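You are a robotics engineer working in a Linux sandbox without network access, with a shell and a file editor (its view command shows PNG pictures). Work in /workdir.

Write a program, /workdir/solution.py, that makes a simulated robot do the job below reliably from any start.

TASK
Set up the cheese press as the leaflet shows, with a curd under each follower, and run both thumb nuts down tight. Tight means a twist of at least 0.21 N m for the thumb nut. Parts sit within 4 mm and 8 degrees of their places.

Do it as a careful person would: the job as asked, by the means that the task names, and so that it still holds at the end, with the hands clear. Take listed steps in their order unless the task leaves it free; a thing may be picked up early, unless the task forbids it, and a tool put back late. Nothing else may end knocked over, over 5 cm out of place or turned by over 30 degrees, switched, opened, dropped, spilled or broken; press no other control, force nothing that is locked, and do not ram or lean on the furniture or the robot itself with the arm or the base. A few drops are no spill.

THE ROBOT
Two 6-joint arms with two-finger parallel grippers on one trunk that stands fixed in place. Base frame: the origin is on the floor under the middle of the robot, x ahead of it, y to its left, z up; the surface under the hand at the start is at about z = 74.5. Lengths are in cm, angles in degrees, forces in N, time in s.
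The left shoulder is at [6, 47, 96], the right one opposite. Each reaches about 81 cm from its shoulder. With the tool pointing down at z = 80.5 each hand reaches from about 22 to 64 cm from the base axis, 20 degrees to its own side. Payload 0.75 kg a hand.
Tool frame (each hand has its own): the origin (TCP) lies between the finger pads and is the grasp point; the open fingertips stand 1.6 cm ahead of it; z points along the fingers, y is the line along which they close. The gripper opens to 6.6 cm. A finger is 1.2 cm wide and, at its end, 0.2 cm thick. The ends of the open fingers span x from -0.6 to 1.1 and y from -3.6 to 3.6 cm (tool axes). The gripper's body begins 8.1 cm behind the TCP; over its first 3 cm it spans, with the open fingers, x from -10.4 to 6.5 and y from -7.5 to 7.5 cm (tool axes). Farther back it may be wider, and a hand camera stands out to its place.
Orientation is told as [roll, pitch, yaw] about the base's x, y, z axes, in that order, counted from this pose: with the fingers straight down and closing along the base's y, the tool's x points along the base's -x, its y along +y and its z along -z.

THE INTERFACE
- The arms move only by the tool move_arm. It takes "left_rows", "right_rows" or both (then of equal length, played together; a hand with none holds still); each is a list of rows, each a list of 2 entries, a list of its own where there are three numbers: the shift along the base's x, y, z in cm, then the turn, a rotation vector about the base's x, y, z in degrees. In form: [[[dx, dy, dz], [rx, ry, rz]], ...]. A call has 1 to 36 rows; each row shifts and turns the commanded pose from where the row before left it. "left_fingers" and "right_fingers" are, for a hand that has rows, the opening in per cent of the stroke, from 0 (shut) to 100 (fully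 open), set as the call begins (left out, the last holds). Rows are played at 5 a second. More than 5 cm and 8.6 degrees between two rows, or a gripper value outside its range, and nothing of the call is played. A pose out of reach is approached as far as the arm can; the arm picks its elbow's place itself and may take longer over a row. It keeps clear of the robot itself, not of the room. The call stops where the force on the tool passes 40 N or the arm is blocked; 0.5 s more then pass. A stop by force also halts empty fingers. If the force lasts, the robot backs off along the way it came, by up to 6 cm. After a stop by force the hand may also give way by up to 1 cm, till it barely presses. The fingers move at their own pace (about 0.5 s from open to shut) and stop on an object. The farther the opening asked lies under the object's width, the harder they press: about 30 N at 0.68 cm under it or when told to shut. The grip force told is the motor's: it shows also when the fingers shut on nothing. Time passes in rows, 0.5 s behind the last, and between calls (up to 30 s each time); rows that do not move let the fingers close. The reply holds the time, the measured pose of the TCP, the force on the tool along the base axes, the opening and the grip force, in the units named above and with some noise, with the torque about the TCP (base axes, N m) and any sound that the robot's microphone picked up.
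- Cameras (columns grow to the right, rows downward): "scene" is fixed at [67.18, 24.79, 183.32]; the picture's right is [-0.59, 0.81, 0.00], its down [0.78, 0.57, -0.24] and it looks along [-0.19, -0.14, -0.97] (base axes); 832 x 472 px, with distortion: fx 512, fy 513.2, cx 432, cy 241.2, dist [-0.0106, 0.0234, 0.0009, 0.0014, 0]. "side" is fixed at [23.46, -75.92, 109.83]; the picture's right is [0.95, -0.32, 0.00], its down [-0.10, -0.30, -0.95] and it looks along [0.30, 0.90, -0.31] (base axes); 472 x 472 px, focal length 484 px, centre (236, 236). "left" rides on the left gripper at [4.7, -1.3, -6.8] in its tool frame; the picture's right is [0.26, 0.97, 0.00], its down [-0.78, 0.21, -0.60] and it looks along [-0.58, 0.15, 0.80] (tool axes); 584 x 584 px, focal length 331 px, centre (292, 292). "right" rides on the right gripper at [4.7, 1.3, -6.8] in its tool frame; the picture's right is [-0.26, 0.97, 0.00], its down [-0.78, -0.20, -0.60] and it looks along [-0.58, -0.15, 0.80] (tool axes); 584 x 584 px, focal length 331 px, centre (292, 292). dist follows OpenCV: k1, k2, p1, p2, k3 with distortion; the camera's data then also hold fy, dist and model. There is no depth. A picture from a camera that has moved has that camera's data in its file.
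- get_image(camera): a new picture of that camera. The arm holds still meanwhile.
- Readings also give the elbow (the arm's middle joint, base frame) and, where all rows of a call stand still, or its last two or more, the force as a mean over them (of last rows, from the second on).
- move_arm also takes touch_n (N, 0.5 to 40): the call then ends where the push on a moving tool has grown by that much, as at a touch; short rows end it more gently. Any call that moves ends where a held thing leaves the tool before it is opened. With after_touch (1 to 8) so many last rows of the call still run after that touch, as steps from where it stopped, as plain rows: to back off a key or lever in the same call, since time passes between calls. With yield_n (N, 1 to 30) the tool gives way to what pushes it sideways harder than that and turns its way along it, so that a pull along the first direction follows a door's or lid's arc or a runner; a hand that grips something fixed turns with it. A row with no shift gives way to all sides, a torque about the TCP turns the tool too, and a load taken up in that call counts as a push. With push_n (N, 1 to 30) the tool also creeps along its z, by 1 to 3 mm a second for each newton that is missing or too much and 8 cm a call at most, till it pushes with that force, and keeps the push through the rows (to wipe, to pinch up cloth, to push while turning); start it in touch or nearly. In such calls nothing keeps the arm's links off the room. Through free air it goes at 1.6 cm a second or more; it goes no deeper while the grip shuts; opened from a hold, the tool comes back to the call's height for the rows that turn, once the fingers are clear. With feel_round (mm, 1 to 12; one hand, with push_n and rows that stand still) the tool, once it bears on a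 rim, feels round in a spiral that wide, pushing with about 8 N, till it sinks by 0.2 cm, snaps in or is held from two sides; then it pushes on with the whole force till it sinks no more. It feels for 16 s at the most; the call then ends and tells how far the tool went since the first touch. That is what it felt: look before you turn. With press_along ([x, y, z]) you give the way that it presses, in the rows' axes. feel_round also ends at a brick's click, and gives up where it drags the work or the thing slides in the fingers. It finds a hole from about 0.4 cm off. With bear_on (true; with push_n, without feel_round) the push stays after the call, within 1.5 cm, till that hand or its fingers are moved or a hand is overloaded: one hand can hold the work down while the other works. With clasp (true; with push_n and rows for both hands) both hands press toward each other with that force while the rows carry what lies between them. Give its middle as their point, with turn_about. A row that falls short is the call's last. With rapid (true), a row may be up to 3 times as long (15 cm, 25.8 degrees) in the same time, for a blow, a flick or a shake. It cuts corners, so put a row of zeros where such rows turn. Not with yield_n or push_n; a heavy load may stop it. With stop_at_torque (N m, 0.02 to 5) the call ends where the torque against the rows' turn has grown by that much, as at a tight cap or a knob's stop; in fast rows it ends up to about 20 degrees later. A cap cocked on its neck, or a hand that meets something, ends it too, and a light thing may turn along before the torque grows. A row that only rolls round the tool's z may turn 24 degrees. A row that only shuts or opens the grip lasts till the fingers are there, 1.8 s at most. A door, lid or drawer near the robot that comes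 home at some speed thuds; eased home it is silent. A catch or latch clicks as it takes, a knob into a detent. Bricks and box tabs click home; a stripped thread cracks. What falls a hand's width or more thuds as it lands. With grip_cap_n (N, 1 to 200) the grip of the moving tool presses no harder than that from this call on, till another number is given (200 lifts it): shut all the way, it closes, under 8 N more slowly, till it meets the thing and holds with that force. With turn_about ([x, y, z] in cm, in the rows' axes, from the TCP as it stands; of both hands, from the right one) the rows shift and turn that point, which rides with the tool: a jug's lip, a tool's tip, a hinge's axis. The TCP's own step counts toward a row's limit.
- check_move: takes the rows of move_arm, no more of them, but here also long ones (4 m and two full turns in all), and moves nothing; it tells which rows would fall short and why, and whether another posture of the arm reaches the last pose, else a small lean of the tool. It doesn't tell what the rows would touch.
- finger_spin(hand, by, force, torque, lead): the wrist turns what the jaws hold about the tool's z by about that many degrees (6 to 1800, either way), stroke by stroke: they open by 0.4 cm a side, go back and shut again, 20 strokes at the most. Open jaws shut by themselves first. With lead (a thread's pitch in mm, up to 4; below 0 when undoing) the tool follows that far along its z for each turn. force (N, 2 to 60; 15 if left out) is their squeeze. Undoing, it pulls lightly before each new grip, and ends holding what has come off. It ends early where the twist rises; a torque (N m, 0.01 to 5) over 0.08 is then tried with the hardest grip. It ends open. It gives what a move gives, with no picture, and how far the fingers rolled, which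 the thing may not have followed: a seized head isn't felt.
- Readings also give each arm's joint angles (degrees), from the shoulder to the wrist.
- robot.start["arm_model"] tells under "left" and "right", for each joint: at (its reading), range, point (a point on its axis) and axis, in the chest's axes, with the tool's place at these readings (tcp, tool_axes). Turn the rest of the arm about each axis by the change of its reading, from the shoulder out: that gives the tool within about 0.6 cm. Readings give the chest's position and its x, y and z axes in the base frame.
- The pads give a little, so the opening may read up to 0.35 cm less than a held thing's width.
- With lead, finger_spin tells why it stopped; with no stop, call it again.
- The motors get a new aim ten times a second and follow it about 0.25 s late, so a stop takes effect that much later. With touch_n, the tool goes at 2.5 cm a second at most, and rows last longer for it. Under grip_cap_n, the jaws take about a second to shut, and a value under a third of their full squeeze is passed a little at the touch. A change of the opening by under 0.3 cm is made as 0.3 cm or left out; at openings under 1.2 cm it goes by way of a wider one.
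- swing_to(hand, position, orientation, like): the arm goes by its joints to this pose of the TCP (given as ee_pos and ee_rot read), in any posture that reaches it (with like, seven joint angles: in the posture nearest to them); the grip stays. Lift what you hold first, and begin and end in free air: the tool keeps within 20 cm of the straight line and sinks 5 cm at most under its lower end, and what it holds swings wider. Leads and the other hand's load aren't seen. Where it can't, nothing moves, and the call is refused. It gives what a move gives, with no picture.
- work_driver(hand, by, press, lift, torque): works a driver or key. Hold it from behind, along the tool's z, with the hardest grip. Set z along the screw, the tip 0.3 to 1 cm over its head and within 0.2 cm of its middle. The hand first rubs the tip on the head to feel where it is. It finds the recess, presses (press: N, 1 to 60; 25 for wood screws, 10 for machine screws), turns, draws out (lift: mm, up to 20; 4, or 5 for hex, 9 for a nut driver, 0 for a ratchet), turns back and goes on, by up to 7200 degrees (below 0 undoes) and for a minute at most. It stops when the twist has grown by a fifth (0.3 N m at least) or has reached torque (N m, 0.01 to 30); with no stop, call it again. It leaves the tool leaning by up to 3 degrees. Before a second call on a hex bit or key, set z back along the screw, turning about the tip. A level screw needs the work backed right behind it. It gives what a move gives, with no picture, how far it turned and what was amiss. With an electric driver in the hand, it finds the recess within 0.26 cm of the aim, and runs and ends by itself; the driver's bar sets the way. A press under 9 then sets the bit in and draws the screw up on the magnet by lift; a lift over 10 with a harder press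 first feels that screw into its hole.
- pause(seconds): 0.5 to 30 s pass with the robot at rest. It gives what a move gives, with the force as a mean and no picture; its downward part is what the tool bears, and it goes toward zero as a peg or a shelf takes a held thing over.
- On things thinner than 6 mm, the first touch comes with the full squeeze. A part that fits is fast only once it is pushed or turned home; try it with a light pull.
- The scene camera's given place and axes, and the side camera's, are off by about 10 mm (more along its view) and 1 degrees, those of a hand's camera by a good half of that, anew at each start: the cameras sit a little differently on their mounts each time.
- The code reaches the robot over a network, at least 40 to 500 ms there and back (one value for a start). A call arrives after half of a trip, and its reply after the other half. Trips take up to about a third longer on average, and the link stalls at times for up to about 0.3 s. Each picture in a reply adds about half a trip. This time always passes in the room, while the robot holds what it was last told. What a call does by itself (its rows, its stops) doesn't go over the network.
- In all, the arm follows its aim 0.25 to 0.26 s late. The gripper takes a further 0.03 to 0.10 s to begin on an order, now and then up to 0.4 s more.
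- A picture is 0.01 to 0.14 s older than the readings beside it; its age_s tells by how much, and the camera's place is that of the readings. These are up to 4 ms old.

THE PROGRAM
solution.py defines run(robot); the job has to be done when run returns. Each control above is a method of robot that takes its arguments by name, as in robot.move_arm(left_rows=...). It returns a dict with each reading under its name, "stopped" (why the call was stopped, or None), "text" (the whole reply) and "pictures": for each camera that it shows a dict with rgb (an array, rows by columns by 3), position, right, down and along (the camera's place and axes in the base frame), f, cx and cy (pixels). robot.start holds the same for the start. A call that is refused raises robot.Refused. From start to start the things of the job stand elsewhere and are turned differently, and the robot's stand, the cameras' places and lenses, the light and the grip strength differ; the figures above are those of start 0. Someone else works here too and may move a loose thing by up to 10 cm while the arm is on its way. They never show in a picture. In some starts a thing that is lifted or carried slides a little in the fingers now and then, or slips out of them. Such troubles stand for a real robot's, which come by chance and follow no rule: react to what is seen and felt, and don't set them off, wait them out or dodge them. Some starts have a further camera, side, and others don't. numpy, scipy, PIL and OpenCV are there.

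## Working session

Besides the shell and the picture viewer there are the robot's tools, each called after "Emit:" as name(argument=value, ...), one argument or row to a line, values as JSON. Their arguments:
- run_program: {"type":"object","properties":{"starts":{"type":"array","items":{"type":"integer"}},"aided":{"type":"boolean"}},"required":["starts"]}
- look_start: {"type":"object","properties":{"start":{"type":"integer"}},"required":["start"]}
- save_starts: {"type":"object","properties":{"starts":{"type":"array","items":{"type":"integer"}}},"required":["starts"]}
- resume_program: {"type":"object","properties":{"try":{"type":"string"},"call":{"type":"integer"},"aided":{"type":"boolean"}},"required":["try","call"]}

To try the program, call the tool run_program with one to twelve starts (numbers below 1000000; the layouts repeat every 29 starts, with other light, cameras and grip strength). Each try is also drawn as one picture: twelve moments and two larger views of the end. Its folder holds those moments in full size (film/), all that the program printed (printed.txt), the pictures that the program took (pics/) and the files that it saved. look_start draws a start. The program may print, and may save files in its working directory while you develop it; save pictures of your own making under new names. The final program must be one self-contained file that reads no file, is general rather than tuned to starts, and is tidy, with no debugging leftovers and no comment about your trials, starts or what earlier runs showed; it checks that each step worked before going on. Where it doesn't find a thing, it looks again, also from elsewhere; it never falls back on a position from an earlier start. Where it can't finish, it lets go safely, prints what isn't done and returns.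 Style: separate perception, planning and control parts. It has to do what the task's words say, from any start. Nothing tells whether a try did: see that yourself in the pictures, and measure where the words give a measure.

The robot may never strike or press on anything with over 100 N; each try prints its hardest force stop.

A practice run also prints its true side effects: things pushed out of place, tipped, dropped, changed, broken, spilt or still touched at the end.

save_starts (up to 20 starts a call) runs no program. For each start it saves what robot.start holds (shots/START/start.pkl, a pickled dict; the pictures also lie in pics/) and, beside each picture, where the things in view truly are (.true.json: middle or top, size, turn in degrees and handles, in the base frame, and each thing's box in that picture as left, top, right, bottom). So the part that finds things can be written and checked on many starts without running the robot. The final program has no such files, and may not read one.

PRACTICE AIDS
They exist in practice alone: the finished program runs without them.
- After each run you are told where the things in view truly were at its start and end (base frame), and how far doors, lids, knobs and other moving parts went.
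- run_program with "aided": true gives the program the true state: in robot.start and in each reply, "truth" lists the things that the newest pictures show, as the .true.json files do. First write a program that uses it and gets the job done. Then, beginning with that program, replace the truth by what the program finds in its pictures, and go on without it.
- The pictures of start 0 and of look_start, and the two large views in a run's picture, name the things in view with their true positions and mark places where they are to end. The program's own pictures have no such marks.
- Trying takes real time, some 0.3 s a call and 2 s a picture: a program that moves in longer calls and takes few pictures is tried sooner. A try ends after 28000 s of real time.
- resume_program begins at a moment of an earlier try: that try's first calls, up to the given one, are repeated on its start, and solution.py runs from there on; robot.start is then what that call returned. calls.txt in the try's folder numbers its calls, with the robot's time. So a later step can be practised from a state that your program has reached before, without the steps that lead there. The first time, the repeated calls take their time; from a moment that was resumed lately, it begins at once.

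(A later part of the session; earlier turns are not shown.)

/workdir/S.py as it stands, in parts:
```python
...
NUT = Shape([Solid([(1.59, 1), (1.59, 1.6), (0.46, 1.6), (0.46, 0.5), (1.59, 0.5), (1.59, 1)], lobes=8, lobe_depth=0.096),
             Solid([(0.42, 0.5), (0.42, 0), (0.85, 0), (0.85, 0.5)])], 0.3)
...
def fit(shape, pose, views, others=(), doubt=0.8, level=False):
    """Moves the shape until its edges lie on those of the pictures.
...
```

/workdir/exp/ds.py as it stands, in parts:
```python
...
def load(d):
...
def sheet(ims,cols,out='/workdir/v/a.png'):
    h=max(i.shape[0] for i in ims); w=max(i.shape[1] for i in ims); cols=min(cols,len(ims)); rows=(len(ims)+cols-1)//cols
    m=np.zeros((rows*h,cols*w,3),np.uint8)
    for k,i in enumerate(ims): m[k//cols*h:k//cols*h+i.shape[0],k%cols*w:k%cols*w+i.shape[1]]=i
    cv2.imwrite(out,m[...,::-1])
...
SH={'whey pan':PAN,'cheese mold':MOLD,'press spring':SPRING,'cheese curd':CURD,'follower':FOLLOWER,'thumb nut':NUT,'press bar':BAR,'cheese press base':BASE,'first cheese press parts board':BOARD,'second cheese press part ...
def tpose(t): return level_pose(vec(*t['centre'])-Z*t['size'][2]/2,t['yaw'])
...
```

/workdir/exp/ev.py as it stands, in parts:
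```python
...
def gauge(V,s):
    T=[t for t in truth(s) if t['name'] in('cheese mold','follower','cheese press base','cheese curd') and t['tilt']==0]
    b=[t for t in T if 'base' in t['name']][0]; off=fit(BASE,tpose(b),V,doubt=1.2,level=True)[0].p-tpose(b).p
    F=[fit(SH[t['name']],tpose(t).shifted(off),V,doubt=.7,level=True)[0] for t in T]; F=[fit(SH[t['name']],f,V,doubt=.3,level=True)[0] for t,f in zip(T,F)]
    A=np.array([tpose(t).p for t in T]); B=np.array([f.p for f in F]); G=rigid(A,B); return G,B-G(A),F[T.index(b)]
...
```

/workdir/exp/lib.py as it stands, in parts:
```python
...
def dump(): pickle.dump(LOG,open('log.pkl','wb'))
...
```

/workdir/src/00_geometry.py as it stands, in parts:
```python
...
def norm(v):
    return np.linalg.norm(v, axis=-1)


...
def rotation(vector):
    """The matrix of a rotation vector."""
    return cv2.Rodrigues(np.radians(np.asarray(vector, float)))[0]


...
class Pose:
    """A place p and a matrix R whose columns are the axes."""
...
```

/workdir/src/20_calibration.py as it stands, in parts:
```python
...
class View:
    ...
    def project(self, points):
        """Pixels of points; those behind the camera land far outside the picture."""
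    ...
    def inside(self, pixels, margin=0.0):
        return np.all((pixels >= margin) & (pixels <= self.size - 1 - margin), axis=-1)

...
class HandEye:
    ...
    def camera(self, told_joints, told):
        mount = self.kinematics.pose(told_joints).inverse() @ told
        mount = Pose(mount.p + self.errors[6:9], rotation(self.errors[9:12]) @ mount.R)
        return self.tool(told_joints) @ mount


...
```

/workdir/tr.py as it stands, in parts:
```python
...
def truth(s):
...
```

```bash
cd /workdir; cat src/20_calibration.py src/25_fit.py
```

```text
# ======================================================================================
# PERCEPTION
# ======================================================================================

class View:
    """A picture together with the true pose of its camera (x right, y down, z along)."""

    def __init__(self, picture, camera, tool=None, opening=None):
        self.rgb = np.asarray(picture["rgb"])
        self.f = vec(picture["f"], picture.get("fy", picture["f"]))
        self.centre = vec(picture["cx"], picture["cy"]) - 0.5
        self.dist = np.asarray(picture.get("dist", np.zeros(5)), float)
        self.camera, self.tool, self.opening = camera, tool, opening
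        self.size = vec(self.rgb.shape[1], self.rgb.shape[0])

    def project(self, points):
        """Pixels of points; those behind the camera land far outside the picture."""
        local = self.camera.local(points)
        xy = local[..., :2] / np.maximum(local[..., 2:], 1e-3)
        if self.dist.any():
            k1, k2, p1, p2, k3 = self.dist
            x, y = np.moveaxis(np.clip(xy, -2, 2), -1, 0)
            r2 = x * x + y * y
            gain = 1 + r2 * (k1 + r2 * (k2 + r2 * k3))
            xy = np.stack([x * gain + 2 * p1 * x * y + p2 * (r2 + 2 * x * x),
                           y * gain + p1 * (r2 + 2 * y * y) + 2 * p2 * x * y], -1)
        return xy * self.f + self.centre

    def inside(self, pixels, margin=0.0):
        return np.all((pixels >= margin) & (pixels <= self.size - 1 - margin), axis=-1)

    def behind_fingers(self, points):
        if self.tool is None:
            return np.zeros(len(points), bool)
        return Hand.hides(self.tool.local(self.camera.p), self.tool.local(points), self.opening)


def told_camera(picture):
    axes = np.array([picture["right"], picture["down"], picture["along"]], float).T
    return Pose(picture["position"], Rotation.from_matrix(axes).as_matrix())


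class HandEye:
    """How one arm's true joints, camera mount and stand differ from what its motors tell."""

    SPREAD = vec(2, 1, 1, 5, 3, 3, 0.6, 0.6, 0.8, 0.6, 0.6, 0.6, 0.1, 0.1, 0.1)

    def __init__(self, kinematics):
        self.kinematics = kinematics
        self.errors = np.zeros(len(self.SPREAD))
        self.stand = Pose()

    def joint_error(self, q):
        """Offsets of the joints, and the sag of three of them under the arm's weight."""
        upper = np.sin(np.radians(q[1] + Kinematics.UPPER_BEND))
        fore, hand = np.sin(np.radians(q[1] + q[2])), np.sin(np.radians(q[1] + q[2] + q[4]))
        sag = self.errors[12:] * vec(upper + 0.5 * fore, fore + 0.3 * hand, hand)
        return self.errors[:6] + vec(0, sag[0], sag[1], 0, sag[2], 0)

    def tool(self, told_joints):
        return self.stand @ self.kinematics.pose(told_joints + self.joint_error(told_joints))

    def told_joints(self, tool):
        """The joint readings at which the tool truly has this pose."""
        q = self.kinematics.joints(self.stand.inverse() @ tool)
        return q - self.joint_error(q - self.errors[:6])

    def camera(self, told_joints, told):
        mount = self.kinematics.pose(told_joints).inverse() @ told
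        mount = Pose(mount.p + self.errors[6:9], rotation(self.errors[9:12]) @ mount.R)
        return self.tool(told_joints) @ mount


def table_features(view, scale=10, extent=42):
    """Texture points of a view laid flat on the table: places, rays (camera axes), descriptors."""
    steps = np.arange(-extent, extent, 1 / scale)
    corner = vec(*(view.camera.p + 0.4 * extent * view.camera.axis)[:2], TABLE_Z)
    grid = corner + np.stack([*np.meshgrid(steps, steps), np.zeros((len(steps),) * 2)], -1)
    pixels = view.project(grid).astype(np.float32)
    flat = cv2.remap(view.rgb, pixels, None, cv2.INTER_LINEAR)
    lit = cv2.erode((cv2.blur(flat.max(2), (7, 7)) > 45).astype(np.uint8), np.ones((13, 13)))
    sift, grey = cv2.SIFT_create(2000, contrastThreshold=0.01), cv2.cvtColor(flat, cv2.COLOR_RGB2GRAY)
    keys = list({key.pt: key for key in sift.detect(grey, lit) if key.size < 14}.values())
    for key in keys:
        key.angle = 0
    keys, found = sift.compute(grey, keys)
    if not keys:
        return np.zeros((0, 3)), np.zeros((0, 3)), np.zeros((0, 128))
    places = corner + np.c_[(np.array([key.pt for key in keys]) - 0.25) / scale - extent, np.zeros(len(keys))]
    rays = view.camera.local(places)
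    return places, rays / rays[:, 2:], unit(np.sqrt(found))


def match_features(views):
    """Tracks of texture points over the views: for each ray its view, its track, its direction."""
    places, rays, descriptors = zip(*map(table_features, views))
    first = np.cumsum([0] + [len(r) for r in rays])
    group = np.arange(first[-1])

    def root(i):
        while group[i] != i:
            i = group[i]
        return i

    for a, b in itertools.combinations(range(len(views)), 2):
        if min(len(rays[a]), len(rays[b])) < 20:
            continue
        apart = cdist(places[a], places[b])
        likeness = np.where(apart < 9, descriptors[a] @ descriptors[b].T, 0)
        best = likeness.argmax(1)
        second, top = np.partition(likeness, -2, axis=1)[:, -2:].T
        i = np.flatnonzero((1 - top < 0.62 * (1 - second)) & (top > 0.9) & (likeness.argmax(0)[best] == np.arange(len(best))))
        if len(i) < 14:
            continue
        agree = cv2.findEssentialMat(rays[a][i, :2], rays[b][best[i], :2], np.eye(3), cv2.RANSAC, 0.999, 0.003)[1]
        if agree is not None and agree.sum() >= 14:
            for k in i[agree[:, 0] > 0]:
                group[root(first[a] + k)] = root(first[b] + best[k])
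    view_of = np.repeat(np.arange(len(views)), np.diff(first))
    track_of = np.array([root(i) for i in range(first[-1])])
    seen = np.bincount(track_of)
    seen_apart = np.bincount(np.unique(np.c_[track_of, view_of], axis=0)[:, 0])
    keep = (seen[track_of] >= 2) & (seen == seen_apart)[track_of]
    return view_of[keep], np.unique(track_of[keep], return_inverse=True)[1], unit(np.vstack(rays))[keep]


def triangulate(origins, rays, track_of):
    """The point nearest to each track's rays, and how well the rays' spread fixes it."""
    across = np.eye(3) - rays[:, :, None] * rays[:, None, :]
    A, b = np.zeros((track_of.max() + 1, 3, 3)), np.zeros((track_of.max() + 1, 3))
    np.add.at(A, track_of, across)
    np.add.at(b, track_of, np.einsum("nij,nj->ni", across, origins))
    return np.linalg.solve(A + 1e-9 * np.eye(3), b[..., None])[..., 0], A


def levelling(points):
    """The small motion that lays the table's texture points at the table's height."""
    points = points[np.abs(points[:, 2] - TABLE_Z) < 2]
    lifts, best = np.arange(-1, 1, 0.02), (-np.inf, Pose())
    for roll, pitch in itertools.product(np.arange(-0.6, 0.61, 0.05), repeat=2):
        tilt = Pose().turned([roll, pitch, 0], vec(45, 0, TABLE_Z))
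        height = tilt(points)[:, 2] + lifts[:, None] - TABLE_Z
        on_table, on_boards = (np.exp(-((height - z) / 0.13) ** 2).sum(1) for z in (0, BOARD.height))
        score = on_table + 0.7 * on_boards - (height < -0.3).sum(1) - 20 * (roll ** 2 + pitch ** 2)
        if score.max() > best[0]:
            best = score.max(), tilt.shifted(Z * lifts[score.argmax()])
    return best[1]


def calibrate(shots):
    """Sets the errors of the HandEyes from shots (hand_eye, told joints, picture).

    They are those with which the rays to each texture point meet and the table is level.
    Returns the median miss in pixels, the number of sound rays of the poorer camera, and
    the texture points.
    """
    eyes = list(dict.fromkeys(eye for eye, _, _ in shots))
    told = [told_camera(picture) for _, _, picture in shots]
    views = [View(picture, camera) for (_, _, picture), camera in zip(shots, told)]
    view_of, track_of, rays = match_features(views)
    spread = np.tile(HandEye.SPREAD, len(eyes))

    def misses(errors):
        for eye, own in zip(eyes, errors.reshape(len(eyes), -1)):
            eye.errors, eye.stand = own.copy(), Pose()
        cameras = [eye.camera(q, t) for (eye, q, _), t in zip(shots, told)]
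        origins = np.array([c.p for c in cameras])[view_of]
        world = np.einsum("nij,nj->ni", np.array([c.R for c in cameras])[view_of], rays)
        points, firmness = triangulate(origins, world, track_of)
        return (unit(points[track_of] - origins) - world) * views[0].f[0], points, firmness

    def residuals(errors, trust):
        return np.r_[(misses(errors)[0] * trust[track_of, None]).ravel(), 1.5 * errors / spread]

    errors = np.zeros(len(spread))
    for scale in np.r_[np.geomspace(15, 0.6, 12), 0.6, 0.6, 0.6]:
        miss, points, firmness = misses(errors)
        worst = np.zeros(len(points))
        np.maximum.at(worst, track_of, norm(miss))
        trust = (np.linalg.eigvalsh(firmness)[:, 0] > 0.02) / (1 + (worst / scale) ** 2)
        now = residuals(errors, trust)
        slopes = np.array([(residuals(errors + 0.01 * e, trust) - now) / 0.01 for e in np.eye(len(errors))])
        errors = errors - np.linalg.solve(slopes @ slopes.T, slopes @ now)
    miss, points, _ = misses(errors)
    stand = levelling(points[trust > 0.2])
    for eye in eyes:
        eye.stand = stand
    sound = np.bincount(view_of[norm(miss) < 1], minlength=len(shots))
    fewest = min(sum(n for n, shot in zip(sound, shots) if shot[0] is eye) for eye in eyes)
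    return np.median(norm(miss)), fewest, stand(points[trust > 0.3])


class Thing:
    """A shape at a pose."""

    def __init__(self, shape, pose):
        self.shape, self.pose = shape, pose

    @property
    def middle(self):
        return self.pose(self.shape.middle)

    def distance(self, points):
        return self.shape.distance(self.pose.local(points))

    def hides(self, eye, points):
        """Which points lie behind this thing for the eye."""
        rays = unit(eye - points)
        passing = np.einsum("ni,ni->n", self.middle - points, rays)
        near = np.flatnonzero(norm(points + np.maximum(passing, 0)[:, None] * rays - self.middle) < self.shape.radius)
        hidden = np.zeros(len(points), bool)
        if len(near):
            first = np.maximum(passing[near] - self.shape.radius, 0.12)
            last = np.minimum(passing[near] + self.shape.radius, norm(eye - points[near]))
            steps = first[:, None] + np.maximum(last - first, 0)[:, None] * np.linspace(0, 1, 28) ** 1.5
            hidden[near] = self.distance(points[near, None] + steps[..., None] * rays[near, None]).min(1) < -0.025
        return hidden


def visible_edges(view, thing, others):
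    """The thing's edge points and tangents, in its own frame, that the view shows."""
    points, tangents = thing.shape.edges(thing.pose.local(view.camera.p))
    world = thing.pose(points)
    keep = np.flatnonzero(view.inside(view.project(world), 4))
    keep = keep[~view.behind_fingers(world[keep])]
    for blocker in [thing, *others]:
        keep = keep[~blocker.hides(view.camera.p, world[keep])]
    return points[keep], tangents[keep]


def find_edges(view, pixels, tangents, reach):
    """For each pixel, how far along its normal the likeliest edge lies, and how clear it is (0 to 1)."""
    normals = tangents[:, ::-1] * [1, -1]
    offsets = np.arange(-int(2 * reach) - 2, int(2 * reach) + 3)
    line = pixels[:, None] + offsets[:, None] * normals[:, None]
    places = np.concatenate([line + along * tangents[:, None] for along in (-1.3, 0, 1.3)]).astype(np.float32)
    colours = cv2.remap(view.rgb, places, None, cv2.INTER_LINEAR, borderMode=cv2.BORDER_REPLICATE)
    colours = colours.reshape(3, len(pixels), -1, 3).mean(0, dtype=np.float32)
    slope = norm(colours[:, 2:] - colours[:, :-2])
    before, here, after = slope[:, :-2], slope[:, 1:-1], slope[:, 2:]
    places = offsets[2:-2] + 0.5 * (after - before) / np.maximum(2 * here - before - after, 1e-3)
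    clear = np.where((here >= before) & (here >= after), here ** 2 / (here ** 2 + 35.0 ** 2), 0)
    best = np.argmax(clear * np.exp(-0.5 * (np.clip(places, -50, 50) / reach) ** 2), axis=1)
    rows = np.arange(len(pixels))
    return np.where(clear[rows, best] > 0, places[rows, best], 0), clear[rows, best], normals


def fit(shape, pose, views, others=(), doubt=0.8, level=False):
    """Moves the shape until its edges lie on those of the pictures.

    doubt is how far off it may be at first. Returns the pose and the share of its edges
    that the pictures bear out.
    """
    start, support = pose, 0.0
    reaches = np.geomspace(doubt, 0.03, 4 + int(2.2 * np.log2(doubt / 0.03)))
    for step, reach in enumerate(reaches):
        if step % 4 == 0:
            seen = [(view, *visible_edges(view, Thing(shape, pose), others)) for view in views]
            seen = [entry for entry in seen if len(entry[1]) > 3]
        if not seen:
            return pose, 0.0
        middle, slopes, misses, weights, agree = pose(shape.middle), [], [], [], []
        for view, points, tangents in seen:
            world = pose(points)
            pixels, *nudged = view.project(world + 0.01 * np.r_[[0 * X], np.eye(3)][:, None])
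            gradient = (np.stack(nudged, -1) - pixels[..., None]) / 0.01
            width = np.clip(reach * view.f[0] / norm(middle - view.camera.p), 1.0, 14)
            miss, clear, normals = find_edges(view, pixels, unit(np.einsum("nij,nj->ni", gradient, tangents @ pose.R.T)), width)
            push = np.einsum("ni,nij->nj", normals, gradient)
            slopes.append(np.c_[push, np.radians(np.cross(world - middle, push))] / width)
            misses.append(miss / width)
            weights.append(clear)
            agree.append(clear * np.exp(-0.5 * (miss / 1.2) ** 2))
        slopes, misses, weights = np.vstack(slopes), np.concatenate(misses), np.concatenate(weights)
        gone = np.r_[middle - start(shape.middle), rotation_vector(pose.R @ start.R.T)]
        stiffness = 2 / np.r_[[doubt + 0.2] * 3, [np.degrees((doubt + 0.2) / shape.radius)] * 3] ** 2
        stiffness[3:5] *= 1e6 if level else 1
        change = np.zeros(6)
        for _ in range(3):
            trust = weights / (1 + ((misses - slopes @ change) / 0.7) ** 2) ** 2
            change = np.linalg.solve((slopes.T * trust) @ slopes + np.diag(stiffness), slopes.T @ (trust * misses) - stiffness * gone)
        pose = pose.turned(change[3:], middle).shifted(change[:3])
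        support = np.concatenate(agree).sum() / (len(misses) + 10)
    return pose, support
```

```bash
cd /workdir; cat src/50_control.py src/90_dev.py exp/sv.py exp/ds.py exp/ev.py exp/e7.py
```

```text
# ======================================================================================
# CONTROL
# ======================================================================================

class Arm:
    """One arm: what it reads, where it truly is, and the commands that its friction asks for."""

    STICTION = vec(0.2, 0.95, 0.5, 0.5, 0.3, 0.25)
    FULL_OPENING = 6.6
    FINGERS_DOWN = np.diag([-1.0, 1, -1])

    def __init__(self, hand, start):
        self.hand = hand
        self.kinematics = Kinematics((6, 47 if hand == "left" else -47, 96))
        self.eye = HandEye(self.kinematics)
        self.read(start)
        self.command = self.kinematics.pose(self.told)
        self.lead_up, self.lead_down = self.STICTION.copy(), -self.STICTION

    def read(self, reply):
        R = Rotation.from_euler("xyz", reply[self.hand + "_ee_rot"], degrees=True).as_matrix()
        self.told = self.kinematics.joints(Pose(reply[self.hand + "_ee_pos"], R @ self.FINGERS_DOWN))
        self.opening = reply[self.hand + "_width"]

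    @property
    def tool(self):
        return self.eye.tool(self.told)

    def commands(self, path):
        """Commanded poses for a path of joint readings: each joint is led by its friction."""
        lead = self.kinematics.joints(self.command) - self.told
        poses = []
        for before, q in zip([self.told] + path, path):
            lead = np.where(q - before > 0.01, self.lead_up, np.where(q - before < -0.01, self.lead_down, lead))
            poses.append(self.kinematics.pose(q + lead))
        return poses

    def rows(self, poses):
        rows = []
        for pose in poses:
            shift, turn = pose.p - self.command.p, rotation_vector(pose.R @ self.command.R.T)
            parts = int(max(norm(shift) / 4.9, norm(turn) / 8.4)) + 1
            rows += [[(shift / parts).tolist(), (turn / parts).tolist()]] * parts
            self.command = pose
        return rows

    def learn_friction(self, before, way):
        """Takes the lag that a free move has left as the lead of the next."""
        lag = self.kinematics.joints(self.command) - self.told
        moved = (self.told - before) * np.sign(way) > 0.12
        up, down = moved & (way > 0), moved & (way < 0)
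        change = np.where(up, lag - self.lead_up, 0) + np.where(down, lag - self.lead_down, 0)
        self.lead_up += change * np.where(up, 0.7, 0.5)
        self.lead_down += change * np.where(down, 0.7, 0.5)
        self.lead_up = np.where(~moved & (way > 0), np.maximum(self.lead_up, lag + 0.05), self.lead_up)
        self.lead_down = np.where(~moved & (way < 0), np.minimum(self.lead_down, lag - 0.05), self.lead_down)


class Rig:
    """Both arms and the calls to the robot."""

    STILL = [[0, 0, 0], [0, 0, 0]]

    def __init__(self, robot):
        self.robot, self.reply = robot, robot.start
        self.left, self.right = self.arms = [Arm(hand, robot.start) for hand in HANDS]

    def call(self, name, **arguments):
        reply = self.reply = getattr(self.robot, name)(**arguments)
        for arm in self.arms:
            arm.read(reply)
        return reply

    def play(self, paths, learn=True, **options):
        """Moves arms along paths of joint readings. Returns why it was stopped, or None."""
        before = {arm: arm.told for arm in paths}
        rows = {arm: arm.rows(arm.commands(path)) for arm, path in paths.items()}
        length = max(len(r) for r in rows.values())
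        for first in range(0, length, 36):
            part = {arm.hand + "_rows": (r + [self.STILL] * (length - len(r)))[first:first + 36] for arm, r in rows.items()}
            reply = self.call("move_arm", **part, **options)
            if reply["stopped"]:
                for arm in paths:
                    arm.command = arm.kinematics.pose(arm.told)
                return reply["stopped"]
        for arm, path in paths.items() if learn else ():
            last_leg = path[-1] - ([before[arm]] + path)[max(0, len(path) - 4)]
            arm.learn_friction(before[arm], np.where(last_leg * (path[-1] - before[arm]) > 0, last_leg, 0))
        return None

    def anchor(self, arm):
        """Names the commanded pose outright, as rows only tell its changes."""
        angles = Rotation.from_matrix(arm.command.R @ arm.FINGERS_DOWN).as_euler("xyz", degrees=True)
        joints = self.reply[arm.hand + "_joint angles"]
        self.call("swing_to", hand=arm.hand, position=arm.command.p.tolist(), orientation=angles.tolist(), like=joints)

    def line(self, arm, goal, step=3.0):
        """Joint readings along a straight way that starts and ends gently."""
        start = arm.tool
        turn = norm(rotation_vector(goal.R @ start.R.T))
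        count = int(max(norm(goal.p - start.p) / step, turn / (2.2 * step)) * 1.25) + 2
        shares = np.arange(1, count + 1) / count
        shares = 0.5 * shares + 0.5 * shares ** 2 * (3 - 2 * shares)
        return [arm.eye.told_joints(start.toward(goal, share)) for share in shares]

    def move(self, arm, goal, step=3.0, **options):
        return self.play({arm: self.line(arm, goal, step)}, **options)

    def fingers(self, arm, opening, **options):
        share = float(np.clip(100 * opening / arm.FULL_OPENING, 0, 100))
        return self.call("move_arm", **{arm.hand + "_rows": [self.STILL], arm.hand + "_fingers": share}, **options)

    def shot(self, arm):
        picture = self.robot.get_image(camera=arm.hand)["pictures"][arm.hand]
        return arm.eye, arm.told, picture


# ---------------- practice harness (not part of the final program) ----------------
import pickle as _pickle, time as _time, traceback as _tb
np.set_printoptions(precision=2, suppress=True, linewidth=200)
_LOGF = open("dev.txt", "w")
def dbg(*a): print(*a, file=_LOGF, flush=True)
class _Spy:
    def __init__(s, robot): s._r = robot; s.start = robot.start; s.Refused = robot.Refused; s.log = []; s.truth = robot.start.get("truth"); s.time = 0
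    def _strip(s, o):
        d = dict(o); d["pictures"] = {c: {k: v for k, v in p.items() if k != "rgb"} for c, p in o.get("pictures", {}).items()}
        return d
    def __getattr__(s, name):
        f = getattr(s._r, name)
        def call(**k):
            try: o = f(**k)
            except s.Refused as e: dbg("REFUSED", name, e); raise
            s.log.append((name, k, s._strip(o)))
            if o.get("truth"): s.truth = o["truth"]
            s.time = o.get("time", s.time)
            extra = {a: b for a, b in o.items() if not a.startswith(("left_", "right_", "chest", "left joints", "right joints")) and a not in ("text", "time", "pictures", "truth", "stopped", "taken")}
            if o.get("stopped") or extra: dbg("  call", len(s.log), name, "t", s.time, "stopped:", o.get("stopped"), extra or "")
            return o
        return call
_main = run
def run(robot):
    global SPY
    SPY = _Spy(robot); t0 = _time.time()
    try: _main(SPY)
    except Exception: dbg(_tb.format_exc()); raise
    finally:
        dbg("real s", round(_time.time() - t0), "cpu", round(_time.process_time()))
        _pickle.dump((SPY._strip(robot.start), SPY.log), open("log.pkl", "wb"))

SURVEY=[(32,20,98,0,0,0),(40,16,98,5,-50,0),(50,18,99,10,-85,0),(57,27,98,10,-10,-15),(59,40,98,8,60,0),(55,54,99,3,90,10),(44,54,98,0,20,18),(34,44,102,-8,10,-15),(42,36,108,15,55,0),(47,34,98,-12,-25,0),(50,22,99,28,50,10)]
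def survey(rig):
    shots=[]
    for a in rig.arms: rig.anchor(a)
    for x,y,z,t,r,l in SURVEY:
        rig.play({a: rig.line(a,a.kinematics.facing(vec(x,yy,z),t,s*r,s*l),3.6) for a,s,yy in ((rig.left,1,y),(rig.right,-1,-1-0.85*y))})
        shots+=[rig.shot(a) for a in rig.arms]
    return shots
def thing(n): return [t for t in SPY.truth if t['name']==n]
import sys,pickle,time; sys.path.insert(0,'/workdir')
from S import *
from tr import truth
np.set_printoptions(precision=2,suppress=True,linewidth=200)
def load(d):
    sh=pickle.load(open(d+'/shots.pkl','rb')); er=pickle.load(open(d+'/errors.pkl','rb'))
    eyes=[HandEye(Kinematics((6,y,96))) for y in (47,-47)]
    for e,x in zip(eyes,er): e.errors=x; e.stand=Pose(er[2],er[3])
    V=[]
    for s in sh:
        e=eyes[int(s[0])]; v=View(s[2],e.camera(s[1],told_camera(s[2])),e.tool(s[1]),s[3] if len(s)>3 else 6.6)
        v.tag=s[4] if len(s)>4 else 'survey'; v.hand=HANDS[int(s[0])]
        if len(s)>5: v.right=eyes[1].tool(s[5])
        V.append(v)
    return V
def sheet(ims,cols,out='/workdir/v/a.png'):
    h=max(i.shape[0] for i in ims); w=max(i.shape[1] for i in ims); cols=min(cols,len(ims)); rows=(len(ims)+cols-1)//cols
    m=np.zeros((rows*h,cols*w,3),np.uint8)
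    for k,i in enumerate(ims): m[k//cols*h:k//cols*h+i.shape[0],k%cols*w:k%cols*w+i.shape[1]]=i
    cv2.imwrite(out,m[...,::-1])
def crop(v,p,rad,size=300,pts=(),cols=None):
    c=v.project(np.array(p,float)); r=rad*v.f[0]/norm(v.camera.p-p); s=size/2/r
    M=np.array([[-s,0,size/2+s*c[0]],[0,-s,size/2+s*c[1]]])
    im=cv2.warpAffine(v.rgb,M,(size,size),flags=cv2.INTER_CUBIC)
    for k,q in enumerate(pts):
        q=M@[*q,1]; cv2.circle(im,(int(q[0]*16),int(q[1]*16)),16,(255,0,0) if cols is None else tuple(int(x) for x in cols[k]),-1,cv2.LINE_AA,4)
    return im
SH={'whey pan':PAN,'cheese mold':MOLD,'press spring':SPRING,'cheese curd':CURD,'follower':FOLLOWER,'thumb nut':NUT,'press bar':BAR,'cheese press base':BASE,'first cheese press parts board':BOARD,'second cheese press parts board':BOARD}
def tpose(t): return level_pose(vec(*t['centre'])-Z*t['size'][2]/2,t['yaw'])
def overlay(v,th,rad=None,size=310,others=(),at=None):
    p,_=visible_edges(v,th,others); return crop(v,th.middle if at is None else at,rad or th.shape.radius*1.15,size,v.project(th.pose(p)))
def rect(v,pose,z,hx,hy,res=40,grid=True):
    xs,ys=np.arange(-hx,hx,1/res),np.arange(hy,-hy,-1/res); P=np.stack([*np.meshgrid(xs,ys),np.full((len(ys),len(xs)),z)],-1)
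    im=cv2.remap(v.rgb,v.project(pose(P)).astype(np.float32),None,cv2.INTER_CUBIC)
    if grid:
        for a in range(-int(hx),int(hx)+1):
            for b in range(-int(hy),int(hy)+1): cv2.circle(im,(int((a+hx)*res),int((hy-b)*res)),2 if a%5==0 and b%5==0 else 1,(0,0,255),-1)
    return im
from ds import *
def rigid(A,B):
    a,b=A.mean(0),B.mean(0); th=np.arctan2(np.sum((A-a)[:,0]*(B-b)[:,1]-(A-a)[:,1]*(B-b)[:,0]),np.sum((A-a)[:,:2]*(B-b)[:,:2])); R=rotation(Z*np.degrees(th)); p=b-R@a; p[2]=0; return Pose(p,R)
def gauge(V,s):
    T=[t for t in truth(s) if t['name'] in('cheese mold','follower','cheese press base','cheese curd') and t['tilt']==0]
    b=[t for t in T if 'base' in t['name']][0]; off=fit(BASE,tpose(b),V,doubt=1.2,level=True)[0].p-tpose(b).p
    F=[fit(SH[t['name']],tpose(t).shifted(off),V,doubt=.7,level=True)[0] for t in T]; F=[fit(SH[t['name']],f,V,doubt=.3,level=True)[0] for t,f in zip(T,F)]
    A=np.array([tpose(t).p for t in T]); B=np.array([f.p for f in F]); G=rigid(A,B); return G,B-G(A),F[T.index(b)]
if __name__=='__main__':
  for s in map(int,sys.argv[1:]):
    V=load(f'runs/011_start{s}'); G,E,p=gauge(V,s)
    l,r=(fit(BASE,p,[v for v in V if v.hand==h],doubt=.5)[0] for h in HANDS)
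    print(s,'rms',np.sqrt((E**2).mean(0)),'z',E[:,2],'l-r',l(Z*8)-r(Z*8),rotation_vector(l.R@r.R.T))

SURVEY=[(32,20,98,0,0,0),(40,16,98,5,-50,0),(50,18,99,10,-85,0),(57,27,98,10,-10,-15),(59,40,98,8,60,0),(55,54,99,3,90,10),(44,54,98,0,20,18),(34,44,102,-8,10,-15),(42,36,108,15,55,0),(47,34,98,-12,-25,0),(50,22,99,28,50,10)]
def survey(rig):
    shots=[]
    for a in rig.arms: rig.anchor(a)
    for x,y,z,t,r,l in SURVEY:
        rig.play({a: rig.line(a,a.kinematics.facing(vec(x,yy,z),t,s*r,s*l),3.6) for a,s,yy in ((rig.left,1,y),(rig.right,-1,-1-0.85*y))})
        shots+=[rig.shot(a) for a in rig.arms]
    return shots
def thing(n): return [t for t in SPY.truth if t['name']==n]
def run(robot):
    rig=Rig(robot); T=list(SPY.truth)
    shots=survey(rig); dbg(calibrate(shots)); _pickle.dump([a.eye.errors for a in rig.arms],open('errors.pkl','wb'))
    out=[(e is rig.right.eye,q,p,6.6,'survey') for e,q,p in shots]
    def snap(a,tag):
        e,q,p=rig.shot(a); out.append((a is rig.right,q,p,a.opening,tag,rig.right.told))
    park={a:a.kinematics.facing(vec(30,s*38,100)) for a,s in((rig.left,1),(rig.right,-1))}
    rig.play({a:rig.line(a,park[a]) for a in rig.arms})
    base=[t for t in T if 'base' in t['name']][0]; B=level_pose(base['centre'],base['yaw']); rods=[B([s*10,0,0])[:2] for s in (-1,1)]
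    for a,names in((rig.left,['whey pan','cheese mold','press spring']),(rig.right,['cheese curd','follower','press bar','thumb nut'])):
        k=a.kinematics
        for n in names:
            t=max([t for t in T if t['name']==n],key=lambda t:min(norm(r-t['centre'][:2]) for r in rods)); c=np.array(t['centre'])
            for dt,roll,lean in[(0,0,0),(0,80,0),(0,40,22),(22,0,0),(0,-40,-22),(0,-85,0)]:
                for tilt in range(0,50,4):
                    g=k.facing(c,tilt+dt,roll,lean); g=g.shifted(-g.axis*(9.5 if t['size'][0]>6 else 8))
                    if k.stretch(g)<58 and k.allows(k.joints(g)): break
                else: continue
                if min(norm(r-g.p[:2]) for r in rods)<14: continue
                if norm((g.p-a.tool.p)[:2])>9:
                    rig.move(a,Pose([*a.tool.p[:2],max(93,a.tool.p[2])],a.tool.R).shifted(-2*unit(a.tool.p-k.shoulder))); rig.move(a,k.facing(g.p*[1,1,0]+[-3,0,93],20,0))
                rig.move(a,g); snap(a,n)
        rig.move(a,a.tool.shifted(vec(-5,0,10))); rig.move(a,park[a])
    for w in(5.5,4.4,3.3,2.2,1.2,0,6.6):
        for a in rig.arms: rig.fingers(a,w); snap(a,'own')
    rig.move(rig.left,Pose([30,16,97],rotation(X*-40)@rotation(Z*-90)@Arm.FINGERS_DOWN))
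    for roll in(-130,-90,-45,0,45,90,130):
        rig.move(rig.right,rig.right.kinematics.facing(vec(29,-8,90),0,roll)); snap(rig.left,'other')
    _pickle.dump(out,open('shots.pkl','wb'))
```

View /workdir/start0/pics/000_scene.png

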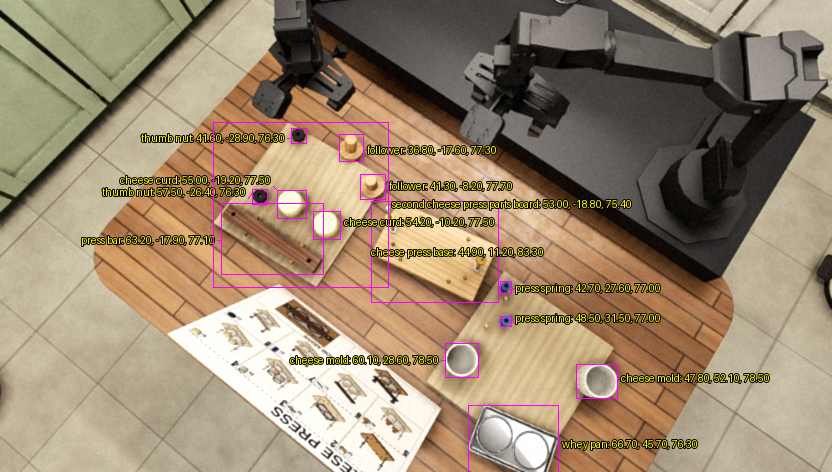

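```bash
cd /workdir; cat tr.py; ls runs/011_start0 runs/011_start0/* | head -60; python -c "
from tr import truth
for t in truth(0): print(t)
"
```

```text
import json,glob
def truth(s):
    out=[];
    for c in ('scene','side','left','right'):
        try: d=json.load(open(f'/workdir/shots/{s}/pics/000_{c}.true.json'))
        except FileNotFoundError: continue
        for t in d['things']:
            if not any(o['name']==t['name'] and o['centre']==t['centre'] for o in out): out.append(t)
    return out
runs/011_start0/calls.txt
runs/011_start0/dev.txt
runs/011_start0/errors.pkl
runs/011_start0/film.png
runs/011_start0/log.pkl
runs/011_start0/printed.txt
runs/011_start0/shots.pkl
runs/011_start0/solution.py

runs/011_start0:
calls.txt
dev.txt
errors.pkl
film
film.png
log.pkl
pics
printed.txt
shots.pkl
solution.py

runs/011_start0/film:
00_0s.png
01_8s.png
02_8s.png
03_14s.png
04_21s.png
05_27s.png
06_27s.png
07_35s.png
08_40s.png
09_40s.png
10_40s.png
11_40s.png

runs/011_start0/pics:
000_left.json
000_left.png
000_right.json
000_right.png
000_scene.json
000_scene.png
000_side.json
000_side.png
004_left.json
004_left.png
005_right.json
005_right.png
008_left.json
008_left.png
009_right.json
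009_right.png
011_left.json
011_left.png
012_right.json
012_right.png
015_left.json
015_left.png
016_right.json
016_right.png
{'name': 'cheese press base', 'centre': [44.9, 11.2, 83.3], 'size': [23.5, 13.0, 17.6], 'yaw': 101.0, 'tilt': 0, 'foot_top_z': [74.5, 92.1], 'box': [371, 201, 498, 302]}
{'name': 'whey pan', 'centre': [66.7, 45.7, 76.3], 'size': [15.6, 9.0, 1.6], 'yaw': 103.0, 'tilt': 0, 'foot_top_z': [75.5, 77.1], 'box': [468, 405, 558, 482]}
{'name': 'cheese mold', 'centre': [47.8, 52.1, 78.5], 'size': [6.2, 6.2, 6.0], 'yaw': -107.0, 'tilt': 0, 'foot_top_z': [75.5, 81.5], 'box': [576, 364, 617, 398]}
{'name': 'cheese curd', 'centre': [54.2, -10.2, 77.5], 'size': [5.3, 5.3, 4.0], 'yaw': -85.0, 'tilt': 0, 'foot_top_z': [75.5, 79.5], 'box': [313, 211, 340, 239]}
{'name': 'follower', 'centre': [36.8, -17.6, 77.3], 'size': [5.5, 5.5, 4.5], 'yaw': 173.0, 'tilt': 15, 'foot_top_z': [74.3, 80.3], 'box': [339, 134, 363, 161]}
{'name': 'cheese mold', 'centre': [60.1, 28.6, 78.5], 'size': [6.2, 6.2, 6.0], 'yaw': -52.0, 'tilt': 0, 'foot_top_z': [75.5, 81.5], 'box': [445, 343, 478, 377]}
{'name': 'cheese curd', 'centre': [55.0, -19.2, 77.5], 'size': [5.3, 5.3, 4.0], 'yaw': -85.0, 'tilt': 0, 'foot_top_z': [75.5, 79.5], 'box': [277, 190, 306, 218]}
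{'name': 'follower', 'centre': [41.3, -8.2, 77.7], 'size': [5.5, 5.5, 4.5], 'yaw': -61.0, 'tilt': 0, 'foot_top_z': [75.5, 80.0], 'box': [360, 174, 385, 199]}
{'name': 'press bar', 'centre': [63.2, -17.9, 77.1], 'size': [23.5, 3.4, 1.6], 'yaw': -85.0, 'tilt': 0, 'foot_top_z': [76.3, 77.9], 'box': [221, 203, 323, 274]}
{'name': 'press spring', 'centre': [48.5, 31.5, 77.0], 'size': [2.0, 2.0, 3.0], 'yaw': 86.0, 'tilt': 0, 'foot_top_z': [75.5, 78.5], 'box': [500, 316, 511, 326]}
{'name': 'press spring', 'centre': [42.7, 27.6, 77.0], 'size': [2.0, 2.0, 3.0], 'yaw': -178.0, 'tilt': 0, 'foot_top_z': [75.5, 78.5], 'box': [500, 281, 511, 293]}
{'name': 'thumb nut', 'centre': [57.5, -26.4, 76.3], 'size': [3.2, 3.2, 1.6], 'yaw': 131.0, 'tilt': 0, 'foot_top_z': [75.5, 77.1], 'box': [252, 189, 267, 204]}
{'name': 'thumb nut', 'centre': [41.6, -28.9, 76.3], 'size': [3.2, 3.2, 1.6], 'yaw': 155.0, 'tilt': 0, 'foot_top_z': [75.5, 77.1], 'box': [291, 128, 306, 143]}
{'name': 'second cheese press parts board', 'centre': [53.0, -18.8, 75.4], 'size': [27.0, 28.0, 1.8], 'yaw': -85.0, 'tilt': 0, 'foot_top_z': [74.5, 76.3], 'box': [213, 122, 388, 287]}
```

```bash
cd /workdir; export OMP_NUM_THREADS=1; cat > exp/b1.py <<'E'
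from ds import *
ims=[]
for s,idx in((4,(4,8,12,5)),(23,(7,9,13,17)),(13,(6,16,5,17))):
    V=load(f'runs/011_start{s}')
    ims+=[cv2.resize(V[i].rgb[::-1,::-1],(390,390),interpolation=cv2.INTER_AREA) for i in idx]
sheet(ims,4)
print(V[0].dist,V[1].dist,V[0].f)
E
python exp/b1.py
```

```text
[0. 0. 0. 0. 0.] [0. 0. 0. 0. 0.] [330.7 330.7]
```

View /workdir/v/a.png

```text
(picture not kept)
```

```bash
cd /workdir; export OMP_NUM_THREADS=1; cat > exp/ref.py <<'E'
from ev import *
import os
STARTS=(0,1,2,4,9,10,12,13,14,16,23,27)
def reference(s):
    f=f'runs/011_start{s}/ref.pkl'
    if os.path.exists(f): return [(n,Pose(p,R),sup,t) for n,p,R,sup,t in pickle.load(open(f,'rb'))]
    V=load(f'runs/011_start{s}'); G=gauge(V,s)[0]; out=[]
    for t in truth(s):
        if t['name'] not in SH: continue
        sh=SH[t['name']]; c=G(np.array(t['centre'])); yaw=t['yaw']+G.yaw
        VV=sorted([v for v in V if v.inside(v.project(c),10)],key=lambda v:norm(v.camera.p-c))[:8]
        best=(None,-1)
        if 'board' in t['name'] or 'base' in t['name']: starts=[G@tpose(t)]; VV=V
        else:
            Rs=[rotation(Z*(yaw+d)) for d in ((0,15,30) if sh is NUT else (0,))]
            if t['tilt']>2: Rs=[rotation(t['tilt']*(rotation(Z*a)@X))@R for R in Rs for a in range(0,360,30)]
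            starts=[Pose(c-R@sh.middle,R) for R in Rs]
        for p in starts:
            r=fit(sh,p,VV,doubt=.5)
            if r[1]>best[1]: best=r
        p,sup=fit(sh,best[0],VV,doubt=.2); out.append((t['name'],p.p,p.R,sup,t))
        print(s,t['name'][:16],'sup %.2f'%sup,'tilt %.0f/%d'%(p.tilt,t['tilt']),p(sh.middle)-c,len(VV)) if sup<.45 or abs(p.tilt-t['tilt'])>3 or (norm(p(sh.middle)-c)>.35 and 'board' not in t['name']) else None
    pickle.dump(out,open(f,'wb')); return reference(s)
if __name__=='__main__':
    for s in map(int,sys.argv[1:]): print(s,len(reference(s)))
E
(python exp/ref.py 0 1 2 4 9 10 > v/r1.txt &  python exp/ref.py 12 13 14 16 23 27 > v/r2.txt; wait); cat v/r1.txt v/r2.txt
```

```text
0 14
1 15
2 15
4 15
9 thumb nut sup 0.66 tilt 4/0 [-0.11 -0.05 -0.06] 8
9 15
10 14
12 cheese press bas sup 0.44 tilt 0/0 [ 0.04 -0.07  0.07] 22
12 cheese curd sup 0.08 tilt 1/0 [-0.02 -0.68  0.31] 8
12 follower sup 0.10 tilt 11/0 [-0.27  0.13 -0.06] 8
12 cheese curd sup 0.08 tilt 6/0 [-0.11  0.28  0.3 ] 8
12 follower sup 0.17 tilt 7/0 [ 0.13 -0.22  0.11] 8
12 press bar sup 0.22 tilt 2/2 [0.02 0.39 0.32] 8
12 thumb nut sup 0.07 tilt 11/0 [-0.26 -0.    0.07] 8
12 thumb nut sup 0.14 tilt 52/45 [ 0.16 -0.52  0.16] 8
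12 second cheese pr sup 0.32 tilt 0/0 [-0.09  0.03 -0.22] 22
12 15
13 15
14 thumb nut sup 0.43 tilt 49/46 [-0.05  0.16 -0.  ] 8
14 15
16 15
23 15
27 press spring sup 0.71 tilt 82/90 [ 0.05 -0.03 -0.07] 8
27 15
```

```bash
cd /workdir; export OMP_NUM_THREADS=1; cat exp/cal.py; cat > exp/b2.py <<'E'
from ds import *
for s in (0,1,2,4,9,10,12,13,14,16,23,27):
    er=pickle.load(open(f'runs/011_start{s}/errors.pkl','rb')); print(s,'L',er[0][:12]); print('   R',er[1][:12],er[2])
E
python exp/b2.py; cat runs/011_start12/dev.txt | cut -c1-200 | head; cat exp/cal_old.py | head -60
```

```text
import sys,pickle,time; sys.path.insert(0,'/workdir')
from S import *
np.set_printoptions(precision=2,suppress=True,linewidth=200)
for d in sys.argv[1:]:
    sh=pickle.load(open(d+'/shots.pkl','rb'))
    eyes=[HandEye(Kinematics((6,y,96))) for y in (47,-47)]; t=time.time()
    r=calibrate([(eyes[int(s[0])],s[1],s[2]) for s in sh if len(s)<5 or s[4]=='survey'])
    z=r[2][:,2]-74.5; print(d,round(r[0],2),r[1],'table sd',np.median(abs(z[abs(z)<.3])).round(3),'stand',eyes[0].stand(vec(45,0,74.5))[2].round(2),rotation_vector(eyes[0].stand.R),'mount',eyes[0].errors[6:9],eyes[1].errors[6:9],flush=True)
    pickle.dump([e.errors for e in eyes]+[eyes[0].stand.p,eyes[0].stand.R,r[2]],open(d+'/errors.pkl','wb'))
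0 L [-0.26  0.2  -0.41  0.76  3.89 -1.09 -0.25 -0.05 -0.   -0.04  0.83 -0.02]
   R [-0.43 -0.45  0.58  1.29  1.86  1.29  0.25 -0.4  -0.18  0.01  0.02  0.09] [-0.13 -0.06  0.1 ]
1 L [ 0.43 -0.04  0.02 -1.45  0.06 -0.31 -0.5   0.1   0.67 -0.04 -0.54 -0.01]
   R [-0.29 -0.26  0.54  0.72 -0.78 -1.79 -0.37 -0.35  1.02  0.5   0.14 -0.05] [-0.19 -0.06  0.22]
2 L [ 1.47  0.19  0.31 -4.31 -0.14  1.67  0.48 -0.03 -0.66  0.5   0.51  0.06]
   R [ 1.9   0.76  0.11 -5.99 -0.91  1.36 -0.12 -0.42 -0.14  0.15  0.05  0.09] [ 0.65 -0.46  0.09]
4 L [ 0.76 -0.17 -0.77 -1.27 -0.26 -2.06  0.2   0.51 -0.25 -0.23 -0.47 -0.11]
   R [-1.46 -0.31 -0.85  4.96 -0.66  0.39  0.14  0.07  0.03  0.36 -0.34  0.02] [-0.39 -0.06 -0.38]
9 L [ 0.94 -0.02 -0.04 -3.63 -0.65  3.88 -0.33 -0.24  0.44  0.05 -0.27  0.18]
   R [-0.52  0.19 -0.06  0.09  0.84 -0.45  0.55  0.39 -1.15 -0.19  0.15 -0.03] [ 0.2  -0.2   0.02]
10 L [-1.08  0.3  -0.39  2.38 -2.74 -0.42 -0.28 -0.1   1.32  0.68 -0.11 -0.01]
   R [-0.48  0.12 -0.14  0.77 -1.75  2.6  -0.77  0.48  0.75 -0.01  0.29  0.05] [0.07 0.   0.02]
12 L [ 0.    0.58  0.09  2.41  0.06  1.16  0.49 -0.4  -0.76 -0.69 -0.1   0.07]
   R [ 0.    0.29 -0.38 -6.97  2.34  1.03 -0.55  0.09  0.57  0.08 -0.43  0.03] [0.65 0.07 0.07]
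13 L [-0.27  0.15  0.22  1.15 -1.44 -0.1  -0.52  0.31  0.25  0.49 -0.38 -0.02]
   R [-0.83 -0.25  0.54  2.4  -1.66 -2.54  0.11  0.18  0.15  0.13  0.13 -0.11] [0.26 0.13 0.04]
14 L [ 0.41  0.27  0.33 -2.13 -0.79 -2.38 -0.49  0.49  1.3   0.3  -1.12 -0.13]
   R [-1.98  0.06  0.34  4.48  1.7  -2.66  0.04  0.15 -0.95 -0.1   0.28 -0.11] [0.39 0.13 0.11]
16 L [-1.5   0.34 -0.13  4.13  0.23 -2.21  0.09  0.08  0.07  0.27 -0.28 -0.1 ]
   R [-1.3  -0.01  0.07  2.93  1.57 -1.96  0.37 -0.02  0.36 -0.29 -0.01 -0.07] [0.33 0.26 0.  ]
23 L [-0.78  0.08 -0.31  0.92 -2.59 -4.48 -0.14 -0.09 -0.14 -0.17 -0.08 -0.17]
   R [-1.14  0.17 -0.75  1.74  0.96 -0.97 -0.8  -0.06  0.6  -0.58 -0.16 -0.06] [-0.19  0.19  0.08]
27 L [-0.32  0.72  0.17  0.43 -1.04 -0.87 -0.33 -0.04 -0.06  0.33  0.2  -0.02]
   R [-0.4   0.45  0.53  0.51 -0.88 -2.48  0.35  0.04 -0.75  0.15  0.52 -0.09] [ 0.78 -0.13  0.25]
real s 41 cpu 1


# ======================================================================================
# PERCEPTION
# ======================================================================================

class View:
    """A picture together with the true pose of its camera (x right, y down, z along)."""

    def __init__(self, picture, camera, tool=None, opening=None):
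        self.rgb = np.asarray(picture["rgb"])
        self.f = vec(picture["f"], picture.get("fy", picture["f"]))
        self.centre = vec(picture["cx"], picture["cy"]) - 0.5
        self.dist = np.asarray(picture.get("dist", np.zeros(5)), float)
        self.camera, self.tool, self.opening = camera, tool, opening
        self.size = vec(self.rgb.shape[1], self.rgb.shape[0])

    def project(self, points):
        """Pixels of points; those behind the camera land far outside the picture."""
        local = self.camera.local(points)
        xy = local[..., :2] / np.maximum(local[..., 2:], 1e-3)
        if self.dist.any():
            k1, k2, p1, p2, k3 = self.dist
            x, y = np.moveaxis(np.clip(xy, -2, 2), -1, 0)
            r2 = x * x + y * y
            gain = 1 + r2 * (k1 + r2 * (k2 + r2 * k3))
            xy = np.stack([x * gain + 2 * p1 * x * y + p2 * (r2 + 2 * x * x),
                           y * gain + p1 * (r2 + 2 * y * y) + 2 * p2 * x * y], -1)
        return xy * self.f + self.centre

    def inside(self, pixels, margin=0.0):
        return np.all((pixels >= margin) & (pixels <= self.size - 1 - margin), axis=-1)

    def behind_fingers(self, points):
        if self.tool is None:
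            return np.zeros(len(points), bool)
        return Hand.hides(self.tool.local(self.camera.p), self.tool.local(points), self.opening)


def told_camera(picture):
    axes = np.array([picture["right"], picture["down"], picture["along"]], float).T
    return Pose(picture["position"], Rotation.from_matrix(axes).as_matrix())


class HandEye:
    """How one arm's true joints, camera mount and stand differ from what its motors tell."""

    SPREAD = vec(2, 1, 1, 5, 3, 3, 0.6, 0.6, 0.8, 0.6, 0.6, 0.6, 0.1, 0.1, 0.1)

    def __init__(self, kinematics):
        self.kinematics = kinematics
        self.errors = np.zeros(len(self.SPREAD))
        self.stand = Pose()

    def joint_error(self, q):
        """Offsets of the joints, and the sag of three of them under the arm's weight."""
        upper = np.sin(np.radians(q[1] + Kinematics.UPPER_BEND))
        fore, hand = np.sin(np.radians(q[1] + q[2])), np.sin(np.radians(q[1] + q[2] + q[4]))
        sag = self.errors[12:] * vec(upper + 0.5 * fore, fore + 0.3 * hand, hand)
        return self.errors[:6] + vec(0, sag[0], sag[1], 0, sag[2], 0)
```

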